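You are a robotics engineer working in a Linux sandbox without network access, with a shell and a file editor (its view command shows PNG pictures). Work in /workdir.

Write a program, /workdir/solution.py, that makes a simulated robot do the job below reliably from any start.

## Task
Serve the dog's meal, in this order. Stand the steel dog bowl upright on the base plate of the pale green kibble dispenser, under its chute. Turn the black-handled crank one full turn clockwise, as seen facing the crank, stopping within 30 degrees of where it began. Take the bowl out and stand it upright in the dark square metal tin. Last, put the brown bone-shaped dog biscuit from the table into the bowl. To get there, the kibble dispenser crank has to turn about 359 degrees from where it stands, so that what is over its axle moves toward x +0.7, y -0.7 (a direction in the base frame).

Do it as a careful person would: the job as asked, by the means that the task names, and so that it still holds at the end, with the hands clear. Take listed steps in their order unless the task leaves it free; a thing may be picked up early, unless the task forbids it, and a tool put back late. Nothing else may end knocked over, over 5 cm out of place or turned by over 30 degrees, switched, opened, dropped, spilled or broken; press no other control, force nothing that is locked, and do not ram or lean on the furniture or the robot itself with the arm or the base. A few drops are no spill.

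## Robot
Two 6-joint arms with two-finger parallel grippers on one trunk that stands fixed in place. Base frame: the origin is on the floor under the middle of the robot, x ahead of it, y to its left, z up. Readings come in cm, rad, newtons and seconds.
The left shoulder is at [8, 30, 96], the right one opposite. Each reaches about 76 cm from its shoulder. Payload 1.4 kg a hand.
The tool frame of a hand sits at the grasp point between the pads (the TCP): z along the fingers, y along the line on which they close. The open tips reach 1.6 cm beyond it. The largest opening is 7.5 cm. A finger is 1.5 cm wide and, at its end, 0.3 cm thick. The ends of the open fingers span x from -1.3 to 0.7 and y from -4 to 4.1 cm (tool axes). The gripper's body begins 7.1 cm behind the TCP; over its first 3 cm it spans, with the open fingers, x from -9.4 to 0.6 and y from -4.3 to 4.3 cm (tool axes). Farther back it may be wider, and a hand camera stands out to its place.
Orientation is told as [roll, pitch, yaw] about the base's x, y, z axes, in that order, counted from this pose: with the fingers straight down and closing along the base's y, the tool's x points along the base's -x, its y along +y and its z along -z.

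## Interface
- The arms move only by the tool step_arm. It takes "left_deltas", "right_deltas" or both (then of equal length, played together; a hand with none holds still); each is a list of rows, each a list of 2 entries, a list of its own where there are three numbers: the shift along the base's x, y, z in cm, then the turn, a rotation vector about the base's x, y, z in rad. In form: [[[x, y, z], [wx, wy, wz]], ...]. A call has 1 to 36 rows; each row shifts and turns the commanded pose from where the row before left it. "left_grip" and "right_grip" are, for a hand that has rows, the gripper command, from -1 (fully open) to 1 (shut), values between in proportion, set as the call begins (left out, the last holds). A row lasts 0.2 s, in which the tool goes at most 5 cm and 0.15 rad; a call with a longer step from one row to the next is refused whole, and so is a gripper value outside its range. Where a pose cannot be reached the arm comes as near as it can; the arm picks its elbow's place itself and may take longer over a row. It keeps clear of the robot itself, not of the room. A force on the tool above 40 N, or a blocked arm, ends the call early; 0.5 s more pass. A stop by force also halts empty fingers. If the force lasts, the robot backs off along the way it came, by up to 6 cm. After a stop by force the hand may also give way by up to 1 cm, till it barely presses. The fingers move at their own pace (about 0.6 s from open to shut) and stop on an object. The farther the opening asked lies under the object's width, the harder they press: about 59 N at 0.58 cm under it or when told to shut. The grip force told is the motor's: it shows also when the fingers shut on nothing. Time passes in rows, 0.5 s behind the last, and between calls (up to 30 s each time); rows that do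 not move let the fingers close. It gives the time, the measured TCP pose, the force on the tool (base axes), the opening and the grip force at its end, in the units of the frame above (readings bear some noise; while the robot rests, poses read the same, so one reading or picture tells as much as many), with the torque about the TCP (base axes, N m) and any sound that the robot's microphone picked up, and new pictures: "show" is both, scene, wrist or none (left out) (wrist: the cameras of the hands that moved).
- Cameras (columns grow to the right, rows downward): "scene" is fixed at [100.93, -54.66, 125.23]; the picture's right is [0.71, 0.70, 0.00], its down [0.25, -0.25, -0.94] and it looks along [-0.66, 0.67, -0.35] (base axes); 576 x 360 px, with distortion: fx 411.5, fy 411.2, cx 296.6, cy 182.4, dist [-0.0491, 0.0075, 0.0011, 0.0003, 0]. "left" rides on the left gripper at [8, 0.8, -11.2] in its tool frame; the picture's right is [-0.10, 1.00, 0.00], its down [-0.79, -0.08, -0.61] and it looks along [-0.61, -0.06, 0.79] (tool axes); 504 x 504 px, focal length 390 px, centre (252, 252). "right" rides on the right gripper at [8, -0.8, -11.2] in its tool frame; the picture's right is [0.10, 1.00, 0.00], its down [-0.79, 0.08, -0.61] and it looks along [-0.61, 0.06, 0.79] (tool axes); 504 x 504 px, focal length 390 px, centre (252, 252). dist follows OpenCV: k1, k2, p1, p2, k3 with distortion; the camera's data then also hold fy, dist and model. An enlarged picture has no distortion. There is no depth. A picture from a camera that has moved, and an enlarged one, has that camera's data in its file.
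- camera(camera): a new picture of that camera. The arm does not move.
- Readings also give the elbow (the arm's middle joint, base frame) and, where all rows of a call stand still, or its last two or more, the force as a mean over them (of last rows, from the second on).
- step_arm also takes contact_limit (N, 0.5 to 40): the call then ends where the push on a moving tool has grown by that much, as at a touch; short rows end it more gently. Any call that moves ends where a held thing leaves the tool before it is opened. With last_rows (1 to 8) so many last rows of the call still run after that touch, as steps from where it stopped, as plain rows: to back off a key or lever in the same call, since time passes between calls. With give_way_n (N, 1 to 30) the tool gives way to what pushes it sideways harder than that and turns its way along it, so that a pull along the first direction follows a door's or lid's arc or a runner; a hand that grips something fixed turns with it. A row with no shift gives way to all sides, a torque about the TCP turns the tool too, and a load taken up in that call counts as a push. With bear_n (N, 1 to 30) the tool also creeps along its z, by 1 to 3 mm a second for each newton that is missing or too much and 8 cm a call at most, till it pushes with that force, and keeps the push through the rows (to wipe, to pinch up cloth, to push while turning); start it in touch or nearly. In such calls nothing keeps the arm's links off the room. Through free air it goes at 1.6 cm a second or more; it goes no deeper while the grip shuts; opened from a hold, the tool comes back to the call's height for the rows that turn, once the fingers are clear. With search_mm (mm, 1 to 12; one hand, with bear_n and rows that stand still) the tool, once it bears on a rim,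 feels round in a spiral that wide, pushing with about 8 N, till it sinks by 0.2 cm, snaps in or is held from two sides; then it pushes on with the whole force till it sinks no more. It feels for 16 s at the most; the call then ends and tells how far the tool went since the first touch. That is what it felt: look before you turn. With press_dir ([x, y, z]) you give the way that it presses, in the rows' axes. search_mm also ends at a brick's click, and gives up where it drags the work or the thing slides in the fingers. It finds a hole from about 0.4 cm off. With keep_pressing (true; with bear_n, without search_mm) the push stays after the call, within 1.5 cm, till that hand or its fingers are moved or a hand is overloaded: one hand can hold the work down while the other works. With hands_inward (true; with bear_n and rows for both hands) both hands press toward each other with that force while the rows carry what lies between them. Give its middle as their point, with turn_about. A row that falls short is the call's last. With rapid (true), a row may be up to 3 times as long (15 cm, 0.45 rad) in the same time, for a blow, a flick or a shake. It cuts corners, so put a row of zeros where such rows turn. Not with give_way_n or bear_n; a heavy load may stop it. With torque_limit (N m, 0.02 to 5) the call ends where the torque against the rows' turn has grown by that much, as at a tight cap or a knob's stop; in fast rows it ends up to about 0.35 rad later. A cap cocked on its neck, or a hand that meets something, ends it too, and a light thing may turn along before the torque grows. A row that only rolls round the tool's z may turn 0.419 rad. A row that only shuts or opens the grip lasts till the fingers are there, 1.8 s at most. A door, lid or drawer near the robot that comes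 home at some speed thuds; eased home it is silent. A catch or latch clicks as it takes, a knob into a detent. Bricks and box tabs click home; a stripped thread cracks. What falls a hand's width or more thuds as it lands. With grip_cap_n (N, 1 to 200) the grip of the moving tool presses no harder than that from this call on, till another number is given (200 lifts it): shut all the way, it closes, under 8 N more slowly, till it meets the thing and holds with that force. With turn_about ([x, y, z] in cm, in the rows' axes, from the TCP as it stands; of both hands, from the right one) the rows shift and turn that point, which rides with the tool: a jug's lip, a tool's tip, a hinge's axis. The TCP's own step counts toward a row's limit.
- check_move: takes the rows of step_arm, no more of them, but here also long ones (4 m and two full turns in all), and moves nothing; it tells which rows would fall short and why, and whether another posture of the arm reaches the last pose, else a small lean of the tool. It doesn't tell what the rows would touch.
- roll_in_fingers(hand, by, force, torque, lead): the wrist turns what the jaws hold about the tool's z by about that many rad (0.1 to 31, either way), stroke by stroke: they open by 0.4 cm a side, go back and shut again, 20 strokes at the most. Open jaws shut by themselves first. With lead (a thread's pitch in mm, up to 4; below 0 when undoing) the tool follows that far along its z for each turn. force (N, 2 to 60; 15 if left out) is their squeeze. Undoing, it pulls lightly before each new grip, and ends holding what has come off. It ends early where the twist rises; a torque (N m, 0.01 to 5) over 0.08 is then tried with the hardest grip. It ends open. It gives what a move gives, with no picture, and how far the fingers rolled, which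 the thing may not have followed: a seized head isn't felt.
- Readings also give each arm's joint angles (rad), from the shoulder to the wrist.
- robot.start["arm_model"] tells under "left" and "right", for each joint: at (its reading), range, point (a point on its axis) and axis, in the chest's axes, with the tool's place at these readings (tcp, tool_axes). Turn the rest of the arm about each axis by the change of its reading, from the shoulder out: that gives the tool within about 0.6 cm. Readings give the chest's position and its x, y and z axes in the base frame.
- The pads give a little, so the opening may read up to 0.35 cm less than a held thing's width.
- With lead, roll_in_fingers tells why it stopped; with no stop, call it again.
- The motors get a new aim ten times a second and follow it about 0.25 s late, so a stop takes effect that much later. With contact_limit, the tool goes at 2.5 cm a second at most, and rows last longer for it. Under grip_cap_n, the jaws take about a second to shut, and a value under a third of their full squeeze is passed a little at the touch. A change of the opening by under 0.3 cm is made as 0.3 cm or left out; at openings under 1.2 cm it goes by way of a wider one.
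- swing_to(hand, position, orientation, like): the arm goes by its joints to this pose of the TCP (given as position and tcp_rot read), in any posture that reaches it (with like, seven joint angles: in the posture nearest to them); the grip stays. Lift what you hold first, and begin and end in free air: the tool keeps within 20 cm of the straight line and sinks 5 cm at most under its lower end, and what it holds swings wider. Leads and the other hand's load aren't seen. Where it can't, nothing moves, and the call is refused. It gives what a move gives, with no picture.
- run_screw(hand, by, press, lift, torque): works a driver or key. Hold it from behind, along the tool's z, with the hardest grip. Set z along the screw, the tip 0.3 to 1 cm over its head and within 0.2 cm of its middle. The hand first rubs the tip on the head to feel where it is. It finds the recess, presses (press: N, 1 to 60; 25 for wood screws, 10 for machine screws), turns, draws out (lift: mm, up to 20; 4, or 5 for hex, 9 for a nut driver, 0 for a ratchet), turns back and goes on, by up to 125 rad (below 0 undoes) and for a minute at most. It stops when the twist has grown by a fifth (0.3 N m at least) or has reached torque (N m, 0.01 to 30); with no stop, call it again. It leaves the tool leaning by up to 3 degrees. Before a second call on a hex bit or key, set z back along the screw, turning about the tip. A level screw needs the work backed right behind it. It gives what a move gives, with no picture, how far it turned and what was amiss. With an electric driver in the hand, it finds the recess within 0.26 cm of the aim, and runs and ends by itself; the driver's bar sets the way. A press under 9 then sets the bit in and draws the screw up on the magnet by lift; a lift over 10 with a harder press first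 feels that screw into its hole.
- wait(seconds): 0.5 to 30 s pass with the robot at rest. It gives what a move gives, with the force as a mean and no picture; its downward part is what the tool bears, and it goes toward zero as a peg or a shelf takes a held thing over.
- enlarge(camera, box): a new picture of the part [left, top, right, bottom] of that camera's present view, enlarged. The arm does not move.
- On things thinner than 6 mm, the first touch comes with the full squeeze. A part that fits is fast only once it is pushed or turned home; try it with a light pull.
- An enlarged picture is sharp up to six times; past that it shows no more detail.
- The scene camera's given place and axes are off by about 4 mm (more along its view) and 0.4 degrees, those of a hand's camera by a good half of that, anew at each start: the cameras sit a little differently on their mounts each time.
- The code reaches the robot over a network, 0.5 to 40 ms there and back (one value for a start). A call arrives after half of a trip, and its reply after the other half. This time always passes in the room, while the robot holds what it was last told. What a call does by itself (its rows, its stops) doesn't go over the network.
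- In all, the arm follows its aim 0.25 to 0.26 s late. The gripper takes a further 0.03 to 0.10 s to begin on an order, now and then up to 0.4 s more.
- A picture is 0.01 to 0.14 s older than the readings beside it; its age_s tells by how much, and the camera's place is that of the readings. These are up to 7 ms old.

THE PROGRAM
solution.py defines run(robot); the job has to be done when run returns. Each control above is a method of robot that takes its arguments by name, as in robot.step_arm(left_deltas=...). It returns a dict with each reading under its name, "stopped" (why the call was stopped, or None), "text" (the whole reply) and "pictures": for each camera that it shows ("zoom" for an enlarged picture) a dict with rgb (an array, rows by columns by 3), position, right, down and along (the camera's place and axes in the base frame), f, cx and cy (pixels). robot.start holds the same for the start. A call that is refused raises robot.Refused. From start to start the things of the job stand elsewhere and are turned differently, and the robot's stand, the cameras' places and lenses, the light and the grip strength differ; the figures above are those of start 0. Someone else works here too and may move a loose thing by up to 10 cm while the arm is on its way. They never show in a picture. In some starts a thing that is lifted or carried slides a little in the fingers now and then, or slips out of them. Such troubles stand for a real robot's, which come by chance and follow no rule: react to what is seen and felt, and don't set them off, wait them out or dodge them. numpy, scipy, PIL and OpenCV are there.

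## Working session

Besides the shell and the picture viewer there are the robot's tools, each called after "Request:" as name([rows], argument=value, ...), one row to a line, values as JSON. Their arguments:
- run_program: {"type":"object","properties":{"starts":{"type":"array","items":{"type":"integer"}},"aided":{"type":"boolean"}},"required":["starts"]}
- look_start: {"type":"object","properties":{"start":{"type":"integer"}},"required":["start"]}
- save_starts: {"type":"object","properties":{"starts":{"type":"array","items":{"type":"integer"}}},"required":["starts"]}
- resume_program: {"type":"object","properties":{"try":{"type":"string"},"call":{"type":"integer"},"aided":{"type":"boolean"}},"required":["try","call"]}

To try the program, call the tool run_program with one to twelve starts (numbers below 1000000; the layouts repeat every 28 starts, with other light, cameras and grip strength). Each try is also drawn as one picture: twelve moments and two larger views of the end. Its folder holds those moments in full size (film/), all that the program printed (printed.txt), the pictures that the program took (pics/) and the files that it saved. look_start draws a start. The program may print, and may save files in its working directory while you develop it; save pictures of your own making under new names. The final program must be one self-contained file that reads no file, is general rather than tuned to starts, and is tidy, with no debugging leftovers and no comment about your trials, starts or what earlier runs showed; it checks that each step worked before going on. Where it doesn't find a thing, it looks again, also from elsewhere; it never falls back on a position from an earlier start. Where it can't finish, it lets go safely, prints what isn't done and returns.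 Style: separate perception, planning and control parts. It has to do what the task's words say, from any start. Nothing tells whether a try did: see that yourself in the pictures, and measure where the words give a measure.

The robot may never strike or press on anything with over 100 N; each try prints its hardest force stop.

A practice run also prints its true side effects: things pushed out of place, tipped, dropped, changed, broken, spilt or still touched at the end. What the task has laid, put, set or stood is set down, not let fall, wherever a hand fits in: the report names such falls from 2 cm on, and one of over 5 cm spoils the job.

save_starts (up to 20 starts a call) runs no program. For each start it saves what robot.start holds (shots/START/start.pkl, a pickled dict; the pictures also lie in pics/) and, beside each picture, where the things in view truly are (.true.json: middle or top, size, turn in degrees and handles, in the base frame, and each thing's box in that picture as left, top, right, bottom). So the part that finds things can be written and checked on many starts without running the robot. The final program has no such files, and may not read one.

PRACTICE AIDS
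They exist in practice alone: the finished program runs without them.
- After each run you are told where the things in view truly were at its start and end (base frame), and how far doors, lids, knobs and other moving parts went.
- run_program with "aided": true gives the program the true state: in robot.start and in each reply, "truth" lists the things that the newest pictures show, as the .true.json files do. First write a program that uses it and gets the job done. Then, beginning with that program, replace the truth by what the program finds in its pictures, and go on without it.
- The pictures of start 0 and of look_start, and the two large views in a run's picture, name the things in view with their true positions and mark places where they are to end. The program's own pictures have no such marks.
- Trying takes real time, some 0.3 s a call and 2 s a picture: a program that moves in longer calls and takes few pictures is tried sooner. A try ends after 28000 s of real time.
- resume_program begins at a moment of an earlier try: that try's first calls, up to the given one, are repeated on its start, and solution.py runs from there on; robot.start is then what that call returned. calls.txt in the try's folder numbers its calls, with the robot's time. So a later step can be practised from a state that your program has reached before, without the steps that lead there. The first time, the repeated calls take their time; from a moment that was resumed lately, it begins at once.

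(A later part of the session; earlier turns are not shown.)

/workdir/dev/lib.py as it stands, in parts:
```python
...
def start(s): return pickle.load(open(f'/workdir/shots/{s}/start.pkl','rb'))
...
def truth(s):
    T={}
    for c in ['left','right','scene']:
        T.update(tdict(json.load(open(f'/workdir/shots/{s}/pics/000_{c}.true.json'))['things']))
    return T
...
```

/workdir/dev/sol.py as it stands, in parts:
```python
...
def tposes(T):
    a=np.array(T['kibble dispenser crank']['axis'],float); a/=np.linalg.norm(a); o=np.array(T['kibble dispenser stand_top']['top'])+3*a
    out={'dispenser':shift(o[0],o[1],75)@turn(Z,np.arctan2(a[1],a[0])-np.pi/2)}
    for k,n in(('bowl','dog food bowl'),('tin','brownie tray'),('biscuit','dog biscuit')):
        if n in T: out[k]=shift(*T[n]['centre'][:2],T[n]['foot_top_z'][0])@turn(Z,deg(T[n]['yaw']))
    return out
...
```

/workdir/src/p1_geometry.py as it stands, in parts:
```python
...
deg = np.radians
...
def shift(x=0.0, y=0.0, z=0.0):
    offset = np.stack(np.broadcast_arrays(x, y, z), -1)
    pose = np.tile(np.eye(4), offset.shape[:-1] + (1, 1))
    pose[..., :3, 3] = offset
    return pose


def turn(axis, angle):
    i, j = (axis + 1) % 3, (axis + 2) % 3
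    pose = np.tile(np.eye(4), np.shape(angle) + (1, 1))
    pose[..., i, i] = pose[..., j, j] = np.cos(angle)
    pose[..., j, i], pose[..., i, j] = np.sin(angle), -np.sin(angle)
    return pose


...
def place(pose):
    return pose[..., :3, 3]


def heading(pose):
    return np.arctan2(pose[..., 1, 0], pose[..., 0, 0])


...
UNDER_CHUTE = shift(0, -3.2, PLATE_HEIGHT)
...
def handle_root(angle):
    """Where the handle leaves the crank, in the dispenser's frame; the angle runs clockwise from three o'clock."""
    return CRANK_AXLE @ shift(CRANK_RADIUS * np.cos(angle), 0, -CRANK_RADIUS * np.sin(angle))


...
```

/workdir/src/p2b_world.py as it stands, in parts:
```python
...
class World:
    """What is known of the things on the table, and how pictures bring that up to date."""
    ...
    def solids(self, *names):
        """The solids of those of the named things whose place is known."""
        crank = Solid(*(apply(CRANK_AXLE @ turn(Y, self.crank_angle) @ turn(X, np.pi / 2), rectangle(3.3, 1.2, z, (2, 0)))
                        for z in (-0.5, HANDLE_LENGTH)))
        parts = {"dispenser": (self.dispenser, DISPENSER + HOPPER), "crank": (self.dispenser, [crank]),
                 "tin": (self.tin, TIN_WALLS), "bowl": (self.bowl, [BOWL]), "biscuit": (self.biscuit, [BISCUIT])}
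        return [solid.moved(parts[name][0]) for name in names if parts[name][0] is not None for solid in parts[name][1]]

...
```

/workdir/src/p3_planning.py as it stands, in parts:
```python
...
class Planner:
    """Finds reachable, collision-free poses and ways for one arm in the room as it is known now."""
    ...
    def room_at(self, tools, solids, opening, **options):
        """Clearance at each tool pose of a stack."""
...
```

```bash
cd /workdir; cat src/p2b_world.py
```

```text
def finger_contour():
    """The edges of the fully open fingers that the hand's camera sees against the room, in the tool frame."""
    outer = np.array([(0.6, 4.08, 1.2), (0.6, 4.6, -1.05), (0.6, 5.63, -3.55)])
    inner = np.array([(-0.8, 3.75, 1.15), (-2.65, 3.75, -0.9), (-4.1, 3.75, -2.7)])
    return np.concatenate([edge_samples(line[:-1] * flip, line[1:] * flip, np.array([-0.3, 4, -2]) * flip, 0.3)
                           for flip in ((1, 1, 1), (1, -1, 1)) for line in (outer, inner)])


class World:
    """What is known of the things on the table, and how pictures bring that up to date."""
    STANDING = np.array([20, 20, 0.05, deg(0.2), deg(0.2), 1.0])  # spread of a pose round its first guess
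    LOOSE = np.array([2, 2, 2, deg(12), deg(12), 0.01])

    def __init__(self, start):
        self.kinematics = {side: Kinematics(start, side) for side in SIDES}
        self.calibration = Calibration(self.kinematics)
        self.given_mount = {side: inverse(read_tool(start, side)) @ camera_pose(start["pictures"][side]) for side in SIDES}
        self.mount, self.mount_shifts = dict(self.given_mount), {side: [] for side in SIDES}
        self.lens = {side: Lens(start["pictures"][side]) for side in SIDES}
        for side in SIDES:
            self.lens[side].cover_hand(self.mount[side], FULL_OPENING)
        self.dispenser_found, self.crank_angle = False, 0.0
        self.tin = self.bowl = self.biscuit = None

    @property
    def dispenser(self):
        return self.calibration.dispenser() if self.dispenser_found else None

    def hand(self, side, opening):
        return hand_balls(opening, place(self.mount[side]))

    def solids(self, *names):
        """The solids of those of the named things whose place is known."""
        crank = Solid(*(apply(CRANK_AXLE @ turn(Y, self.crank_angle) @ turn(X, np.pi / 2), rectangle(3.3, 1.2, z, (2, 0)))
                        for z in (-0.5, HANDLE_LENGTH)))
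        parts = {"dispenser": (self.dispenser, DISPENSER + HOPPER), "crank": (self.dispenser, [crank]),
                 "tin": (self.tin, TIN_WALLS), "bowl": (self.bowl, [BOWL]), "biscuit": (self.biscuit, [BISCUIT])}
        return [solid.moved(parts[name][0]) for name in names if parts[name][0] is not None for solid in parts[name][1]]

    def support_height(self, point):
        """The height of what a thing would stand on there: the plate, the tin's floor or the table."""
        for pose, half, height in ((self.dispenser, 12, PLATE_HEIGHT), (self.tin, TIN_HALF, TIN_FLOOR)):
            if pose is not None and np.abs(apply(inverse(pose), [point])[0, :2]).max() < half:
                return TABLE_HEIGHT + height
        return TABLE_HEIGHT

    # ---- cameras

    def view(self, picture, source, readings):
        """The picture with the robot masked out. A hand's picture also shows how the camera sits to the fingers."""
        view = View(picture, source)
        if source in SIDES:
            opening = readings[source + "_width"]
            if opening > FULL_OPENING - 0.1 and len(self.mount_shifts[source]) < 7:
                self.measure_mount(view)
            view.cover_hand(self.mount[source], opening)
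            self.calibration.forget_play(source, view.read_pose @ inverse(self.given_mount[source]))
        for side in SIDES:
            if side != source:
                arm, hand = self.kinematics[side], self.hand(side, readings[side + "_width"])
                joints = arm.joints(self.calibration.true_tool(side, read_tool(readings, side)))
                view.cover_balls(self.camera(view), *arm.balls(joints, hand))
        return view

    def measure_mount(self, view):
        side, contour = view.source, finger_contour()
        fit = Fit(view, lambda x: (shift(*x.T) @ self.given_mount[side], np.eye(4)), lambda *_: contour,
                  np.zeros(3), np.zeros(3), np.eye(3) * 0.5 ** 2, (12, 8, 4, 3))
        if fit.holds(30, 0.6):
            self.mount_shifts[side].append(fit.x)
            self.mount[side] = shift(*np.median(self.mount_shifts[side], 0)) @ self.given_mount[side]

    def camera(self, view, x=None):
        """Where the camera truly was."""
        if view.source == "scene":
            return nudged(view.read_pose, (self.calibration.x if x is None else x)[..., Calibration.SLOTS["scene"]])
        read = view.read_pose @ inverse(self.given_mount[view.source])
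        return self.calibration.true_tool(view.source, read, x) @ self.mount[view.source]

    def slack(self, view):
        """How far out of shape a thing may seem in this view."""
        return 0.5 if view.source == "scene" else float(np.clip(45 * self.calibration.doubt(view.source), 0.3, 1.5))

    def reaches(self, view, pose, slack):
        """Shrinking search distances in pixels, from what the slack comes to at that pose."""
        widest = 1.5 * slack * view.focal / np.linalg.norm(place(pose) - place(self.camera(view)))
        return np.geomspace(np.clip(widest, 6, 40), 3, 6).astype(int).tolist() + [3]

    # ---- the things

    def find_dispenser(self, view, hidden_by=("bowl",), track=False):
        """Fit the dispenser, near where it is believed to be or anywhere; this also calibrates the camera's arm."""
        belief, others = self.calibration, self.solids(*hidden_by)
        guesses = [self.dispenser] if self.dispenser_found else []
        if not track:
            for plate in search_rim(view, self.camera(view), PLATE, TABLE_HEIGHT, deg(np.arange(0, 90, 3)), self.slack(view)):
                turns = [wrap(heading(self.dispenser) - heading(plate)) / (np.pi / 2)] if self.dispenser_found else range(4)
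                guesses += [plate @ turn(Z, np.round(k) * np.pi / 2) for k in turns]

        def contour(camera, pose):
            eye, parts = apply(inverse(pose), [place(camera)])[0], []
            for solid in DISPENSER:
                part = solid.outline(eye)
                parts.append(part[~hidden(eye, part[:, 0], [s for s in DISPENSER + HOPPER if s is not solid])])
            samples = np.concatenate(parts)
            return samples[~hidden(place(camera), apply(pose, samples[:, 0]), others)]

        fits = []
        for guess in guesses:
            x, slot = belief.x.copy(), belief.SLOTS["dispenser"]
            x[slot] = *place(guess)[:2], belief.x[slot][2] + wrap(heading(guess) - belief.x[slot][2])
            fits.append(Fit(view, lambda x: (self.camera(view, x), belief.dispenser(x)), contour, x,
                            belief.x if self.dispenser_found else x, belief.covariance,
                            self.reaches(view, guess, self.slack(view) + 0.5)))
        fits = [fit for fit in fits if fit.holds(50 if self.dispenser_found else 110, 0.55)]
        if fits:
            belief.take(max(fits, key=lambda fit: fit.matched))
            self.dispenser_found = True
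        return bool(fits)

    def fit_rim(self, view, solid, guess, spread, hidden_by, slack):
        belief, others, rim = self.calibration, self.solids(*hidden_by), solid.rim()
        mean = np.r_[belief.x, np.zeros(6)]
        covariance = np.diag(np.r_[belief.x * 0, spread ** 2])
        covariance[:-6, :-6] = belief.covariance
        return Fit(view, lambda x: (self.camera(view, x), nudged(guess, x[..., -6:])),
                   lambda camera, pose: rim[~hidden(place(camera), apply(pose, rim[:, 0]), others)],
                   mean, mean, covariance, self.reaches(view, guess, slack))

    def find_tin(self, view, hidden_by=("dispenser", "bowl"), least=60):
        guesses = search_rim(view, self.camera(view), TIN, TABLE_HEIGHT, deg(np.arange(0, 90, 3)), self.slack(view), 3)
        fits = [self.fit_rim(view, TIN, guess, self.STANDING, hidden_by, self.slack(view) + 0.3)
                for guess in guesses + ([] if self.tin is None else [self.tin])]
        fits = [fit for fit in fits if fit.holds(least) and self.free_of_dispenser(fit.pose, 16)
                and self.share(view, fit, block(8, 8, 0, TIN_HEIGHT), (view.redness < 0.14) & (view.brightness < 5)) > 0.7
                and self.share(view, fit, block(11.5, 11.5, 0, TIN_HEIGHT), view.redness > 0.14) > 0.5]
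        if fits:
            self.tin = max(fits, key=lambda fit: fit.matched).pose
        return bool(fits)

    def free_of_dispenser(self, pose, half):
        return self.dispenser is None or np.abs(place(inverse(self.dispenser) @ pose)[:2]).max() > half

    @staticmethod
    def share(view, fit, solid, mask):
        """The share of the solid's top edge, placed as in the fit, that lies on the mask."""
        pixels = view.project(fit.camera, apply(fit.pose, solid.rim()[:, 0]))
        free = sample(view.free, pixels)
        return (sample(mask.astype(np.float32), pixels) * free).sum() / max(free.sum(), 10)

    def find_bowl(self, view, least=26):
        """Fit the bowl standing on the table, on the plate or in the tin."""
        guesses = search_rim(view, self.camera(view), BOWL, TABLE_HEIGHT + TIN_FLOOR, [0.0], self.slack(view) + 0.2, 3)
        guesses += [] if self.bowl is None else [self.bowl]
        fits = [self.fit_rim(view, BOWL, shift(*place(guess)[:2], self.support_height(place(guess))), self.STANDING,
                             ["dispenser"], self.slack(view) + 0.4) for guess in guesses]
        fits = [fit for fit in fits if fit.holds(least, 0.7)]
        if fits:
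            best = max(fits, key=lambda fit: fit.matched)
            self.calibration.take(best)
            self.bowl = best.pose
        return bool(fits)

    def find_biscuit(self, view):
        """Look for the biscuit wherever the bowl and the dispenser leave room for it."""
        camera, others = self.camera(view), self.solids("dispenser", "bowl", "tin")
        others = [solid for solid in others if solid.top[0, 2] > TABLE_HEIGHT + 2]

        def allowed(points):
            return ~hidden(place(camera), points, others)

        pose, score = search_bone(view, camera, TABLE_HEIGHT, allowed)
        self.biscuit_score = score
        if score < (0.73 if view.source == "scene" else 0.78):
            return False
        height = self.support_height(place(pose))
        self.biscuit = pose if height == TABLE_HEIGHT else search_bone(view, camera, height, allowed)[0]
        return True


def hidden(eye, points, solids):
    covered = np.zeros(eye.shape[:-1] + points.shape[-2:-1], bool)
    for solid in solids:
        covered |= solid.hides(eye, points)
    return covered


def read_tool(readings, side):
    pose = shift(*readings[side + "_position"])
    pose[:3, :3] = Rotation.from_euler("xyz", readings[side + "_tcp_rot"]).as_matrix() @ np.diag([-1.0, 1.0, -1.0])
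    return pose
```

```bash
cd /workdir; cat src/p3_planning.py src/p4_control.py
```

```text
# ======================================================================================================================
# Planning
# ======================================================================================================================

STRAIGHT_DOWN = turn(Y, np.pi)
WALL_SLANT = np.arctan2(BOWL_RADIUS - BOWL_FOOT_RADIUS, BOWL_HEIGHT)
RIM_OPENING, RIM_APPROACH = 3.6, 5.5
BOWL_BALLS = np.vstack([np.c_[circle(BOWL_RADIUS - 0.3, BOWL_HEIGHT - 0.3, corners=24), np.full(24, 0.3)],
                        np.c_[circle(BOWL_FOOT_RADIUS - 0.2, 0.3, corners=24), np.full(24, 0.3)]])


def between(a, b, count):
    return a + np.linspace(0, 1, count)[:, None] * (b - a)


def route(start, goal, clearance, scale, margin):
    """The shortest way found through at most two waypoints that keeps the margin, or as much as its ends have.

    It works in any coordinates: clearance rates a stack of them, and scale turns their steps into about centimetres.
    """
    def length(way):
        return np.linalg.norm(np.diff(way, axis=0) * scale, axis=1).sum()

    end_room = np.minimum(clearance(np.array([start, goal])), margin) - 0.05

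    def is_clear(way):
        points = np.concatenate([between(a, b, int(length([a, b]) / 1.2) + 2) for a, b in zip(way, way[1:])])
        from_ends = np.linalg.norm((points[:, None] - [start, goal]) * scale, axis=-1)
        return np.all(clearance(points) >= np.minimum(margin, (end_room + 0.1 * from_ends).min(1)))

    if is_clear([start, goal]):
        return [start, goal]
    random = np.random.default_rng(0)
    for spread, count in itertools.product((3, 7, 14), (1, 2)):
        shares = np.sort(random.uniform(size=(300, count, 1)), 1)
        waypoints = start + shares * (goal - start) + random.normal(size=(300, count, len(start))) * spread / scale
        waypoints = waypoints[(clearance(waypoints) >= margin).all(1)]
        for way in sorted(([start, *middle, goal] for middle in waypoints), key=length)[:60]:
            if is_clear(way):
                return way
    return None


def rim_grip(bearing, lean, flip, depth=1.2):
    """Tool pose in the bowl's frame for a pinch on the wall, the fingers leaning along the rim."""
    on_wall = turn(Z, bearing) @ shift(BOWL_RADIUS - 0.05, 0, BOWL_HEIGHT) @ turn(Y, WALL_SLANT) @ shift(z=-depth)
    return on_wall @ turn(Z, flip * np.pi / 2) @ STRAIGHT_DOWN @ turn(Y, lean)


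def raised(pose, height):
    return shift(z=height) @ pose


def upright(coordinates):
    """A level pose from x, y, z and heading."""
    x, y, z, angle = np.moveaxis(coordinates, -1, 0)
    return shift(x, y, z) @ turn(Z, angle)


class Planner:
    """Finds reachable, collision-free poses and ways for one arm in the room as it is known now."""
    EVERYTHING = ("dispenser", "crank", "tin", "bowl", "biscuit")
    JOINT_SCALE = np.array([45.0, 40.0, 30.0, 22.0, 16.0, 10.0])

    def __init__(self, world, side, readings):
        self.world, self.side, self.arm = world, side, world.kinematics[side]
        self.now = self.arm.joints(world.calibration.true_tool(side, read_tool(readings, side)))
        other = SIDES[1 - SIDES.index(side)]
        joints = world.kinematics[other].joints(world.calibration.true_tool(other, read_tool(readings, other)))
        self.other_arm = world.kinematics[other].balls(joints, world.hand(other, FULL_OPENING))

    def leeway(self, joints):
        return self.arm.leeway(joints - self.world.calibration.joint_offsets(self.side))

    def clearance(self, joints, solids, opening=FULL_OPENING, floor=TABLE_HEIGHT, with_other_arm=True):
        """Least distance of the arm from the solids, the table and the robot; negative where a joint would run out."""
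        middles, radii = self.arm.balls(joints, self.world.hand(self.side, opening))
        distance = np.minimum(middles[..., 2] - floor, ROOM_HALF_WIDTH - np.abs(middles[..., 1]))
        for solid in solids + [SHELF]:
            distance = np.minimum(distance, solid.distance(middles))
        upper_arm = self.arm.base + np.linspace(0, 0.6, 4)[:, None] * (middles[..., :1, :] - self.arm.base)
        own = np.linalg.norm(middles[..., 5:, None, :] - upper_arm[..., None, :, :], axis=-1).min(-1) - 5.5
        distance[..., 5:] = np.minimum(distance[..., 5:], own)
        if with_other_arm:
            apart = cdist(middles.reshape(-1, 3), self.other_arm[0]) - self.other_arm[1] - 2
            distance = np.minimum(distance, apart.min(1).reshape(distance.shape))
        return np.minimum((distance - radii).min(-1), 60 * self.leeway(joints))

    def room_at(self, tools, solids, opening, **options):
        """Clearance at each tool pose of a stack."""
        joints = self.arm.joints(tools)
        room = np.full(joints.shape[:-1], -9.0)
        reached = self.leeway(joints) > 0
        if reached.any():
            room[reached] = self.clearance(joints[reached], solids, opening, **options)
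        return room

    def effort(self, tools):
        return np.linalg.norm((self.arm.joints(tools) - self.now) * self.JOINT_SCALE, axis=-1)

    def free_way(self, tool, opening=FULL_OPENING, things=EVERYTHING):
        """Legs of tool poses that lead there by the joints, or None."""
        solids = self.world.solids(*things)
        way = route(self.now, self.arm.joints(tool), lambda joints: self.clearance(joints, solids, opening, CRUISE_FLOOR),
                    self.JOINT_SCALE, 3.0)
        return way and [self.arm.tool(between(a, b, 30)) for a, b in zip(way, way[1:])]

    def rest_pose(self):
        outward = np.sign(self.arm.base[1])
        return shift(27, self.arm.base[1] + 4 * outward, 100) @ turn(Z, 0.19 * outward) @ turn(Y, -deg(12)) @ STRAIGHT_DOWN

    def lookouts(self, points, hidden_by, distances, off_vertical, avoid=(), aims=None):
        """Tool poses from which the camera sees the most of the points, best first, each with what it sees."""
        aims = points.mean(0)[None] if aims is None else aims
        aim, bearing, slant, roll, distance = combinations(
            range(len(aims)), deg([-50, -25, 0, 25, 50]), deg(off_vertical), deg([-80, -40, 0, 40, 80]), distances)
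        aim = aims[aim]
        bearing = bearing + np.arctan2(aim[:, 1] - self.arm.base[1], aim[:, 0] - self.arm.base[0])
        cameras = shift(*aim.T) @ turn(Z, bearing) @ turn(Y, -slant) @ STRAIGHT_DOWN @ turn(Z, roll + np.pi / 2) \
            @ shift(z=-distance) @ turn(X, -deg(17))
        tools = cameras @ inverse(self.world.mount[self.side])
        usable = self.room_at(tools, self.world.solids(*self.EVERYTHING), FULL_OPENING, floor=CRUISE_FLOOR) > 3.5
        for earlier in avoid:
            usable &= np.linalg.norm(place(cameras) - place(earlier @ self.world.mount[self.side]), axis=1) > 8
        if not usable.any():
            return []
        tools, cameras, lens = tools[usable], cameras[usable], self.world.lens[self.side]
        sight = np.linalg.norm(points - place(cameras)[:, None], axis=-1)
        seen = (sample(lens.free, lens.project(cameras, points)) > 0.99) & (sight < 1.4 * max(distances))
        seen &= ~hidden(place(cameras), points, self.world.solids(*hidden_by) + [SHELF])
        merit = seen.sum(1) / max(seen.sum(1).max(), 1) - self.effort(tools) / 400 - distance[usable] / 300
        return [(tools[i], seen[i]) for i in np.argsort(-merit)[:8] if seen[i].any()]

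    def rim_grips(self, bowl, lean, flip, with_other_arm=False):
        """For each lean and flip, the ease of a pinch at each bearing round a bowl standing there; -inf if impossible."""
        bearings = deg(np.arange(0, 360, 7.5))
        tools = shift(*place(bowl)) @ rim_grip(bearings[None], lean[:, None], flip[:, None])
        solids = self.world.solids("dispenser", "crank", "tin", "biscuit")
        room = np.minimum(self.room_at(tools, solids, RIM_OPENING, with_other_arm=with_other_arm),
                          self.room_at(raised(tools, RIM_APPROACH), solids, RIM_OPENING, with_other_arm=with_other_arm))
        leeway = np.minimum(*(self.leeway(self.arm.joints(raised(tools, height))) for height in (0, RIM_APPROACH)))
        return bearings, np.where(room > 0.5, np.minimum(room, 2.0) / 2 + np.minimum(leeway, 0.35) / 0.35, -np.inf)

    def bowl_transfer(self, bowl, goal):
        """The easiest pinch that serves at both places: its cost, lean, flip and the two bearings; or None."""
        lean, flip = combinations(deg(np.arange(-60, 31, 5)), [-1, 1])
        bearings, at_start = self.rim_grips(bowl, lean, flip)
        _, at_goal = self.rim_grips(goal, lean, flip)
        swing = np.abs(wrap(bearings[:, None] - bearings))
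        cost = 0.5 * swing + np.abs(lean + deg(10))[:, None, None] / deg(20) - at_start[:, :, None] - at_goal[:, None, :]
        cost[:, swing > deg(100)] = np.inf
        i, j, k = np.unravel_index(np.argmin(cost), cost.shape)
        return (cost[i, j, k], lean[i], flip[i], bearings[j], bearings[k]) if np.isfinite(cost[i, j, k]) else None

    def carry_way(self, bowl, goal, tool_in_bowl):
        """Legs of tool poses that bring the held bowl, level all the way, from one pose to another; or None."""
        solids = self.world.solids("dispenser", "crank", "tin", "biscuit")

        def clearance(coordinates):
            bowls = upright(coordinates)
            middles = apply(bowls, BOWL_BALLS[:, :3])
            room = np.min([middles[..., 2] - TABLE_HEIGHT] + [solid.distance(middles) for solid in solids + [SHELF]], 0)
            return np.minimum((room - BOWL_BALLS[:, 3]).min(-1), self.room_at(bowls @ tool_in_bowl, solids, 1.0))

        start = np.r_[place(bowl), heading(bowl)]
        end = np.r_[place(goal), start[3] + wrap(heading(goal) - start[3])]
        way = route(start, end, clearance, np.array([1, 1, 2, 12]), 1.5)
        return way and [upright(between(a, b, 30)) @ tool_in_bowl for a, b in zip(way, way[1:])]


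# ======================================================================================================================
# Control
# ======================================================================================================================


class Setback(Exception):
    """A step did not go as planned; it may be tried again after a fresh look."""


class Link:
    """The robot, with its latest readings."""

    def __init__(self, robot):
        self.robot, self.readings = robot, dict(robot.start)

    def call(self, name, **arguments):
        try:
            reply = getattr(self.robot, name)(**arguments)
        except self.robot.Refused as refusal:
            raise Setback(f"the robot refused {name}: {refusal}") from refusal
        self.readings.update(reply)
        return reply


class Arm:
    """Moves one arm through true tool poses, allowing for the errors that the calibration has found."""
    ROW_TIME, ROWS_PER_CALL = 0.2, 36

    def __init__(self, link, world, side):
        self.link, self.world, self.side = link, world, side

    @property
    def tool(self):
        return self.world.calibration.true_tool(self.side, read_tool(self.link.readings, self.side))

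    @property
    def opening(self):
        return self.link.readings[self.side + "_width"]

    @property
    def force(self):
        return np.array(self.link.readings[self.side + "_force"], float)

    def planner(self):
        return Planner(self.world, self.side, self.link.readings)

    def play(self, steps, **options):
        """Send rows of (shift, turn). Returns why the robot stopped early, or None."""
        for first in range(0, len(steps), self.ROWS_PER_CALL):
            rows = [[list(map(float, step[:3])), list(map(float, step[3:]))] for step in steps[first:first + self.ROWS_PER_CALL]]
            stopped = self.link.call("step_arm", **{self.side + "_deltas": rows}, **options)["stopped"]
            if stopped:
                return stopped
        return None

    def rows(self, tools, speed):
        """Rows that lead from the present reading through the poses, starting and ending gently."""
        arm = self.world.kinematics[self.side]
        poses = [read_tool(self.link.readings, self.side), *arm.tool(self.world.calibration.read_joints(self.side, tools))]
        steps = np.array([difference(a, b) for a, b in zip(poses, poses[1:])])
        times = np.maximum(np.linalg.norm(steps[:, :3], axis=1) / speed,
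                           np.linalg.norm(steps[:, 3:], axis=1) / min(0.62, speed / 22)) + 1e-6
        clock = np.r_[0, np.cumsum(times)]
        count = int(np.ceil(clock[-1] / self.ROW_TIME))
        pace = np.array([0.3, 0.7] + [1.0] * (count - 2) + [0.7, 0.3] if count > 2 else [1.0] * count)
        marks = np.r_[0, np.cumsum(pace)] / pace.sum() * clock[-1]
        index = np.clip(np.searchsorted(clock, marks) - 1, 0, len(steps) - 1)
        stations = [nudged(poses[i], steps[i] * (mark - clock[i]) / times[i]) for i, mark in zip(index, marks)]
        return [difference(a, b) for a, b in zip(stations, stations[1:])]

    def follow(self, tools, speed, **options):
        stopped = self.play(self.rows(tools, speed), **options)
        if stopped:
            raise Setback(f"the {self.side} arm was stopped: {stopped}")

    def move(self, tool, speed=8.0, **options):
        self.follow(tool[None], speed, **options)

    def settle(self, tool, within=0.2, tries=2):
        """Take up what friction and sag have left of a move."""
        for _ in range(tries):
            left = difference(self.tool, tool)
            if np.linalg.norm(left[:3]) < within and np.linalg.norm(left[3:]) < deg(1):
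                return
            self.move(tool, 4.0)

    def travel(self, tool, opening=FULL_OPENING, things=Planner.EVERYTHING, speed=20.0):
        """Go there by a planned way; False if there is none."""
        legs = self.planner().free_way(tool, opening, things)
        for leg in legs or []:
            self.follow(leg, speed)
        return bool(legs)

    def set_fingers(self, opening, force=200):
        self.play([np.zeros(6)] * 2, **{self.side + "_grip": float(1 - 2 * opening / FULL_OPENING)}, grip_cap_n=force)
        for _ in range(4):
            before = self.opening
            self.play([np.zeros(6)])
            if abs(self.opening - before) < 0.05:
                return

    def look(self):
        picture = self.link.call("camera", camera=self.side)["pictures"][self.side]
        return self.world.view(picture, self.side, self.link.readings)
```

```bash
cd /workdir; cat dev/ex4.py dev/devtail.py dev/mk.sh dev/ed.py dev/pics.py dev/sol.py dev/lib.py; cat runs/009_start13/printed.txt; ls runs/009_start13/pics
```

```text
def run(robot):
    link=Link(robot); w=World(robot.start); a=Arm(link,w,'right')
    v=w.view(robot.start['pictures']['scene'],'scene',link.readings); print(w.find_dispenser(v),w.find_tin(v),w.find_bowl(v))
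    done=[]
    for i in range(2):
        L=a.planner().lookouts(apply(w.dispenser,np.vstack([PLATE.rim()[::4,0],DISPENSER[2].rim()[::2,0]])),['dispenser'],[30,38,46],[40,55,70],avoid=done)
        print(L[0][1].mean(),a.travel(L[0][0])); done.append(L[0][0]); v=a.look(); print(w.find_dispenser(v),np.degrees(w.calibration.x[12:18]))
    def G(ang,back=0,lean=0): return w.dispenser@handle_root(ang)@shift(0,-3.4,0)@turn(Z,np.pi/2)@turn(Y,-np.pi/2+lean)@STRAIGHT_DOWN@shift(0.3,0,-back)
    print(a.travel(G(0,7))); v=a.look(); print(w.find_dispenser(v,track=True),w.calibration.x[18:24])
    a.move(G(0,4),5); a.settle(G(0,4)); a.look()
    a.move(G(0),4); a.settle(G(0)); a.look(); print(difference(G(0),a.tool),a.force)
    a.set_fingers(0,20); a.look(); print(a.opening,a.force,link.readings['right_gripper_force'],tru(link,'kibble dispenser crank')); scene_zoom(link,place(a.tool),12)
    for k in range(8):
        a.follow(G(deg(np.linspace(45*k+5,45*k+45,9))),4)
        t=link.readings['text']; a.look(); print(45*k+45,np.linalg.inv(w.dispenser[:3,:3])@difference(G(deg(45*k+45)),a.tool)[:3],a.opening,np.linalg.inv(w.dispenser[:3,:3])@a.force,link.readings['right_moment'],tru(link,'kibble dispenser crank')['now'],[l for l in t.split('\n') if 'sound' in l or 'hear' in l])
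    a.set_fingers(7.5); a.move(G(0,7),5); a.look(); print(tru(link,'kibble dispenser crank')); scene_zoom(link,place(w.dispenser),16)


import pickle as _pk
np.set_printoptions(precision=2,suppress=True,linewidth=200)
def tdict(l): return {t['name']+('_top' if 'top' in t else ''):t for t in l}
def tru(link,name='dog food bowl'):
    t=tdict(link.readings.get('truth') or []).get(name); return t and {k:t[k] for k in ('centre','tilt','foot_top_z','now','yaw') if k in t}
def scene_zoom(link,P,rad=16):
    c=link.robot.start['pictures']['scene']; d=P-c['position']; z=d@c['along']
    u,v,k=c['cx']+c['f']*(d@c['right'])/z, c['cy']+c['f']*(d@c['down'])/z, c['f']/z*rad
    if 0<u<576 and 0<v<360: link.call('enlarge',camera='scene',box=[max(0,int(u-k)),max(0,int(v-k)),min(576,int(u+k)),min(360,int(v+k))])
#!/bin/bash
cd /workdir; if [ -n "$1" ]; then cat src/p*.py dev/devtail.py dev/$1 > solution.py; else cat src/p*.py > solution.py; fi; python3 -m py_compile solution.py
def sub(f,a,b,n=1):
    f='/workdir/src/'+f; s=open(f).read(); assert s.count(a)>=1,(f,a); assert n==0 or s.count(a)==1,('many',f,a); open(f,'w').write(s.replace(a,b))
def between(f,a,b,new):
    f='/workdir/src/'+f; s=open(f).read(); i=s.index(a); j=s.index(b,i) if b else len(s); open(f,'w').write(s[:i]+new+s[j:])
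import sys,glob,numpy as np; from PIL import Image; from mont import mont
run=sys.argv[1]; fs=[f for f in sorted(glob.glob(f'/workdir/runs/{run}/pics/*.png'))]
if len(sys.argv)==2: print(' '.join(f.split('/')[-1][:-4] for f in fs)); sys.exit()
sel=[int(x) for x in sys.argv[2].split(',')]; sc=float(sys.argv[3]) if len(sys.argv)>3 else 0.7; cols=int(sys.argv[4]) if len(sys.argv)>4 else 4
fs=[f for n in sel for f in fs if int(f.split('/')[-1][:3])==n]
mont([np.array(Image.open(f).convert('RGB'))[:400,:504] for f in fs],cols,'/workdir/dev/a.png',[f.split('/')[-1][:-4] for f in fs],sc)
import glob
exec(compile(''.join(open(f).read() for f in sorted(glob.glob('/workdir/src/p*.py'))),'/workdir/dev/all.py','exec'))
open('/workdir/dev/all.py','w').write(''.join(open(f).read() for f in sorted(glob.glob('/workdir/src/p*.py'))))
np.set_printoptions(precision=2,suppress=True,linewidth=200)
def tposes(T):
    a=np.array(T['kibble dispenser crank']['axis'],float); a/=np.linalg.norm(a); o=np.array(T['kibble dispenser stand_top']['top'])+3*a
    out={'dispenser':shift(o[0],o[1],75)@turn(Z,np.arctan2(a[1],a[0])-np.pi/2)}
    for k,n in(('bowl','dog food bowl'),('tin','brownie tray'),('biscuit','dog biscuit')):
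        if n in T: out[k]=shift(*T[n]['centre'][:2],T[n]['foot_top_z'][0])@turn(Z,deg(T[n]['yaw']))
    return out
def perr(w,TP,k):
    p=getattr(w,k)
    if p is None: return f'{k[:3]} --'
    per={'dispenser':2*np.pi,'tin':np.pi/2,'biscuit':np.pi,'bowl':1e-6}[k]; d=place(p)-place(TP[k]); e=np.hypot(*d[:2])
    return f"{k[:3]} {e:.1f}"+('' if k=='bowl' else f"/{np.degrees(wrap(heading(p)-heading(TP[k]),per)):.0f}")+('!!' if e>2.5 else '')
import pickle, json, numpy as np, cv2, sys
from PIL import Image
from mont import mont
def start(s): return pickle.load(open(f'/workdir/shots/{s}/start.pkl','rb'))
def tdict(l): return {t['name']+('_top' if 'top' in t else ''):t for t in l}
def truth(s):
    T={}
    for c in ['left','right','scene']:
        T.update(tdict(json.load(open(f'/workdir/shots/{s}/pics/000_{c}.true.json'))['things']))
    return T
def proj(c,P):
    d=np.asarray(P,float)-c['position']; z=d@c['along']
    x,y=(d@c['right'])/z,(d@c['down'])/z
    if 'dist' in c:
        k1,k2,p1,p2,k3=c['dist']; r=x*x+y*y; k=1+r*(k1+r*(k2+r*k3))
        x,y=x*k+2*p1*x*y+p2*(r+2*x*x),y*k+p1*(r+2*y*y)+2*p2*x*y
    return np.stack([c['cx']+c['f']*x,c['cy']+c.get('fy',c['f'])*y],-1)
def ray(c,u,v):
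    d=c['along']+c['right']*(u-c['cx'])/c['f']+c['down']*(v-c['cy'])/c['f']; return d/np.linalg.norm(d)
def dframe(T):
    a=np.array(T['kibble dispenser crank']['axis'],float); a/=np.linalg.norm(a)
    s=np.array([a[1],-a[0],0]); o=np.array(T['kibble dispenser stand_top']['top'])+3*a; o[2]=75
    return o,np.stack([s,a,[0,0,1]],1)
True False True
0.7333333333333333 True
True [ 0.49  0.57 -0.05  2.16  2.2  -3.97]
0.6666666666666666 True
True [ 0.3   0.76 -0.14  2.26  1.75 -4.39]
True
False [ 0. -0. -0. -0.  0.  0.]
[ 0.04  0.03 -0.04  0.   -0.   -0.  ] [-6.2 -1.7  0.9]
2.31 [-8.7 -2.3  0.6] 16.3 {'centre': [72.5, -5.8, 98.1], 'now': 1.3}
45 [0.88 0.22 2.52] 2.3 [ 0.5  -0.78  3.  ] [0.08, 0.04, 0.21] -0.2 []
90 [ 2.94 -0.    2.52] 2.3 [9.24 7.73 3.8 ] [0.13, 0.15, 0.27] 12.3 []
135 [ 1.72 -0.34 -2.37] 2.29 [10.8   5.48  0.9 ] [0.22, 0.14, 0.07] 68.7 []
180 [-0.43 -0.67 -5.34] 2.33 [9.03 7.1  0.  ] [0.16, 0.2, -0.22] 88.3 []
Traceback (most recent call last):
  File "solution.py", line 1023, in run
    a.follow(G(deg(np.linspace(45*k+5,45*k+45,9))),4)
    ~~~~~~~~^^^^^^^^^^^^^^^^^^^^^^^^^^^^^^^^^^^^^^^^^
  File "solution.py", line 967, in follow
    raise Setback(f"the {self.side} arm was stopped: {stopped}")
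<run_path>.Setback: the right arm was stopped: stopped in row 13 (right hand): the arm was blocked; the commanded pose is now the measured one
000_left.json
000_left.png
000_right.json
000_right.png
000_scene.json
000_scene.png
002_right.json
002_right.png
005_right.json
005_right.png
007_right.json
007_right.png
011_right.json
011_right.png
014_right.json
014_right.png
018_right.json
018_right.png
019_zoom.json
019_zoom.png
021_right.json
021_right.png
024_right.json
024_right.png
026_right.json
026_right.png
029_right.json
029_right.png
```

```bash
cd /workdir/dev; python3 pics.py 009_start13 7,11,14,18,19,21,24,26,29 0.8 3; cat ../runs/009_start13/calls.txt | cut -c1-260
```

```text
1 3.9 s step_arm
2 3.9 s camera
3 6.0 s step_arm
4 6.0 s camera
5 10.8 s step_arm
6 10.8 s camera
7 12.6 s step_arm
8 13.4 s step_arm
9 13.4 s camera
10 15.3 s step_arm
11 16.0 s step_arm
12 16.0 s camera
13 20.4 s step_arm
14 21.1 s step_arm
15 21.1 s camera
16 21.1 s enlarge
17 23.4 s step_arm
18 23.4 s camera
19 25.9 s step_arm
20 25.9 s camera
21 28.7 s step_arm
22 28.7 s camera
23 31.2 s step_arm
24 31.2 s camera
25 34.9 s step_arm
```

View /workdir/dev/a.png

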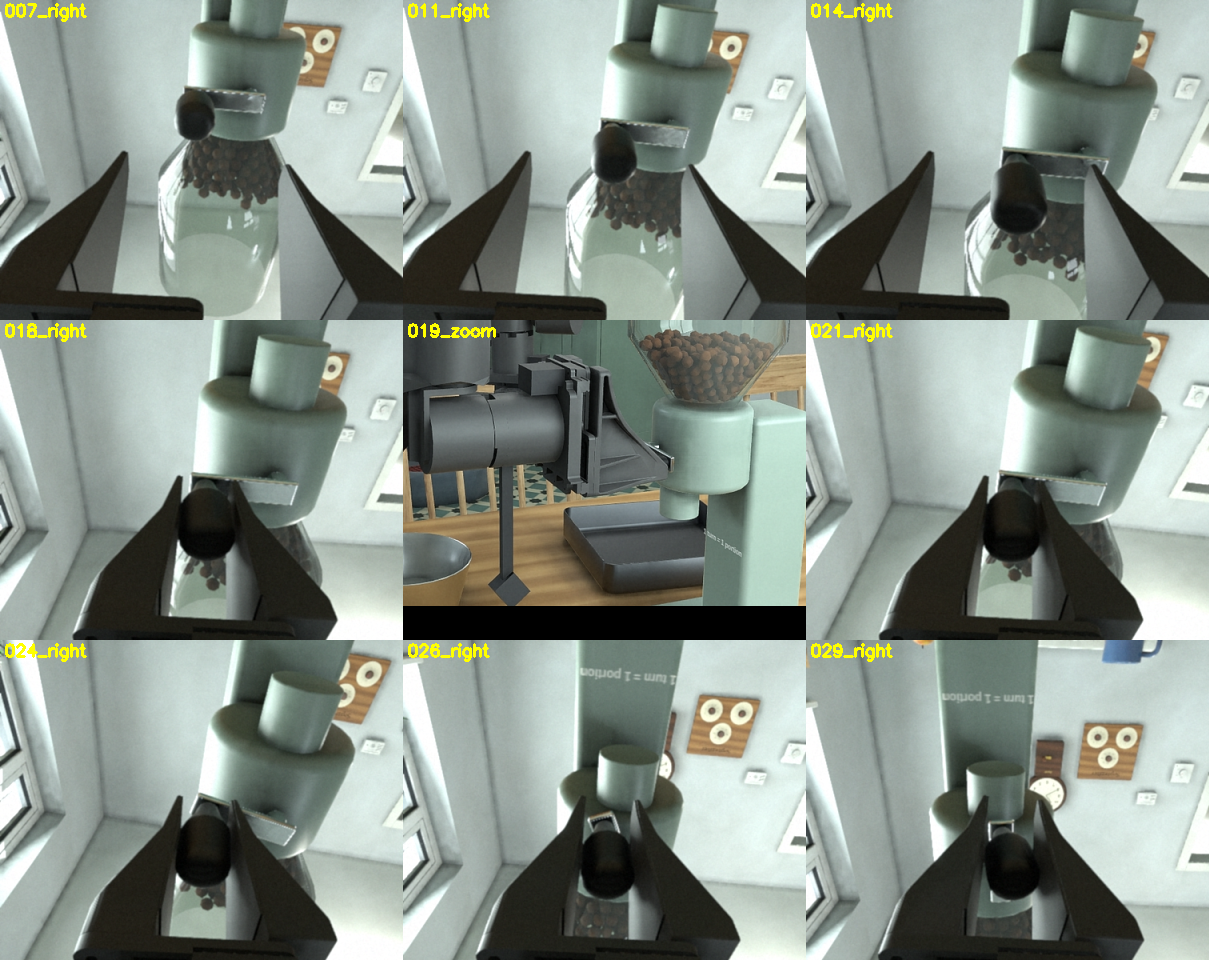

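View /workdir/runs/009_start13/film.png

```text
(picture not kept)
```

```bash
cd /workdir/dev; cat > t5.py <<'EOF'
from sol import *; from lib import start,truth
def fork(angle, flip, lean=0., side=0., slip=0.):
    # tool in dispenser frame
    base=handle_root(angle)@shift(0,-3.2,0)
    return base@turn(X,-lean)@turn(Z,side)@turn(Y,angle+slip+flip*np.pi)@turn(X,-np.pi/2)@shift(0.8,0,0.3)
for s in range(28):
    st=start(s); T=truth(s); TP=tposes(T); w=World(st)
    o=TP['dispenser']; w.calibration.x[30:33]=*place(o)[:2],heading(o); w.dispenser_found=True; w.tin=TP.get('tin'); w.bowl=o@UNDER_CHUTE
    out=f"{s:2d} {place(o)[:2]} {np.degrees(heading(o)):.0f}"
    for side in ('right','left'):
        p=Planner(w,side,st); out+=' | '+side[0]
        for lean in (0,10,20,30):
            r=[]
            for flip in (0,1):
                a=deg(np.linspace(-10,190,21))+flip*np.pi
                tools=o@fork(a,flip,deg(lean))
                r.append(min(p.room_at(tools,w.solids('dispenser','bowl','tin'),3.0,with_other_arm=False).min(),p.room_at(tools[[0,-1]]@shift(z=-5.5),w.solids('dispenser','bowl','tin'),7.5,with_other_arm=False).min()))
            out+=f" {r[0]:4.1f}/{r[1]:4.1f}"
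    print(out)
print(np.degrees(w.kinematics['right'].limits))
EOF
python3 t5.py
```

```text
 0 [63.62  4.22] -45 | r  2.3/ 2.2  2.5/ 2.1  2.7/ 1.7  2.6/ 1.5 | l -9.0/-9.0 -9.0/-9.0 -9.0/-9.0 -9.0/-9.0
 1 [70.72 -2.78] -45 | r  2.3/ 2.2  2.5/ 2.1  2.7/ 1.7 -9.0/-9.0 | l -9.0/-9.0 -9.0/-9.0 -9.0/-9.0 -9.0/-9.0
 2 [70.72  4.22] -45 | r  2.3/ 2.2  2.5/ 2.1  2.7/ 1.7  2.6/-9.0 | l -9.0/-9.0 -9.0/-9.0 -9.0/-9.0 -9.0/-9.0
 3 [74.22 -6.38] -45 | r  2.3/ 2.2  2.5/ 2.1  1.9/-9.0 -9.0/-9.0 | l -9.0/-9.0 -9.0/-9.0 -9.0/-9.0 -9.0/-9.0
 4 [ 48. -12.] -90 | r  2.3/-9.0  2.5/ 2.1 -9.0/ 1.7 -9.0/-9.0 | l  2.3/ 2.2 -9.0/-9.0 -9.0/-9.0 -9.0/-9.0
 5 [67.22  0.72] -45 | r  2.3/ 2.2  2.5/ 2.1  2.7/ 1.7  2.4/ 1.5 | l -9.0/-9.0 -9.0/-9.0 -9.0/-9.0 -9.0/-9.0
 6 [63.62  4.22] -45 | r  2.3/ 2.2  2.5/ 2.1  2.7/ 1.7  2.6/ 1.5 | l -9.0/-9.0 -9.0/-9.0 -9.0/-9.0 -9.0/-9.0
 7 [70.72 -2.78] -45 | r  2.3/ 2.2  2.5/ 2.1  2.7/ 1.7 -9.0/-9.0 | l -9.0/-9.0 -9.0/-9.0 -9.0/-9.0 -9.0/-9.0
 8 [70.72  4.22] -45 | r  2.3/ 2.2  2.5/ 2.1  2.7/ 1.7  2.6/-9.0 | l -9.0/-9.0 -9.0/-9.0 -9.0/-9.0 -9.0/-9.0
 9 [70.72  4.22] -45 | r  2.3/ 2.2  2.5/ 2.1  2.7/ 1.7  2.6/-9.0 | l -9.0/-9.0 -9.0/-9.0 -9.0/-9.0 -9.0/-9.0
10 [70.72 -2.78] -45 | r  2.3/ 2.2  2.5/ 2.1  2.7/ 1.7 -9.0/-9.0 | l -9.0/-9.0 -9.0/-9.0 -9.0/-9.0 -9.0/-9.0
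11 [70.72 -2.78] -45 | r  2.3/ 2.2  2.5/ 2.1  2.7/ 1.7 -9.0/-9.0 | l -9.0/-9.0 -9.0/-9.0 -9.0/-9.0 -9.0/-9.0
12 [70.72  4.22] -45 | r  2.3/ 2.2  2.5/ 2.1  2.7/ 1.7  2.6/-9.0 | l -9.0/-9.0 -9.0/-9.0 -9.0/-9.0 -9.0/-9.0
13 [74.22  0.72] -45 | r  2.3/ 2.2  2.5/ 2.1  2.7/-9.0  1.1/-9.0 | l -9.0/-9.0 -9.0/-9.0 -9.0/-9.0 -9.0/-9.0
14 [ 48. -12.] -90 | r  2.3/-9.0  2.5/ 2.1 -9.0/ 1.7 -9.0/-9.0 | l  2.3/ 2.2 -9.0/-9.0 -9.0/-9.0 -9.0/-9.0
15 [67.22  0.72] -45 | r  2.3/ 2.2  2.5/ 2.1  2.7/ 1.7  2.4/ 1.5 | l -9.0/-9.0 -9.0/-9.0 -9.0/-9.0 -9.0/-9.0
16 [ 53. -27.] -90 | r  1.7/-9.0  2.5/ 2.1  2.7/ 1.7  2.6/ 1.5 | l -9.0/-9.0 -9.0/-9.0 -9.0/-9.0 -9.0/-9.0
17 [74.22  0.72] -45 | r  2.3/ 2.2  2.5/ 2.1  2.7/-9.0  1.1/-9.0 | l -9.0/-9.0 -9.0/-9.0 -9.0/-9.0 -9.0/-9.0
18 [70.72 -2.78] -45 | r  2.3/ 2.2  2.5/ 2.1  2.7/ 1.7 -9.0/-9.0 | l -9.0/-9.0 -9.0/-9.0 -9.0/-9.0 -9.0/-9.0
19 [70.72 -2.78] -45 | r  2.3/ 2.2  2.5/ 2.1  2.7/ 1.7 -9.0/-9.0 | l -9.0/-9.0 -9.0/-9.0 -9.0/-9.0 -9.0/-9.0
20 [ 53. -27.] -90 | r  1.7/-9.0  2.5/ 2.1  2.7/ 1.7  2.6/ 1.5 | l -9.0/-9.0 -9.0/-9.0 -9.0/-9.0 -9.0/-9.0
21 [70.72  4.22] -45 | r  2.3/ 2.2  2.5/ 2.1  2.7/ 1.7  2.6/-9.0 | l -9.0/-9.0 -9.0/-9.0 -9.0/-9.0 -9.0/-9.0
22 [70.72 -2.78] -45 | r  2.3/ 2.2  2.5/ 2.1  2.7/ 1.7 -9.0/-9.0 | l -9.0/-9.0 -9.0/-9.0 -9.0/-9.0 -9.0/-9.0
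23 [67.22  0.72] -45 | r  2.3/ 2.2  2.5/ 2.1  2.7/ 1.7  2.4/ 1.5 | l -9.0/-9.0 -9.0/-9.0 -9.0/-9.0 -9.0/-9.0
24 [70.72  4.22] -45 | r  2.3/ 2.2  2.5/ 2.1  2.7/ 1.7  2.6/-9.0 | l -9.0/-9.0 -9.0/-9.0 -9.0/-9.0 -9.0/-9.0
25 [70.72  4.22] -45 | r  2.3/ 2.2  2.5/ 2.1  2.7/ 1.7  2.6/-9.0 | l -9.0/-9.0 -9.0/-9.0 -9.0/-9.0 -9.0/-9.0
26 [70.72 -2.78] -45 | r  2.3/ 2.2  2.5/ 2.1  2.7/ 1.7 -9.0/-9.0 | l -9.0/-9.0 -9.0/-9.0 -9.0/-9.0 -9.0/-9.0
27 [74.22  0.72] -45 | r  2.3/ 2.2  2.5/ 2.1  2.7/-9.0  1.1/-9.0 | l -9.0/-9.0 -9.0/-9.0 -9.0/-9.0 -9.0/-9.0
[[-148.    173.  ]
 [ -88.01  117.99]
 [ -11.75  161.25]
 [ -74.25  101.75]
 [ -88.     88.  ]
 [-118.01  118.  ]]
```

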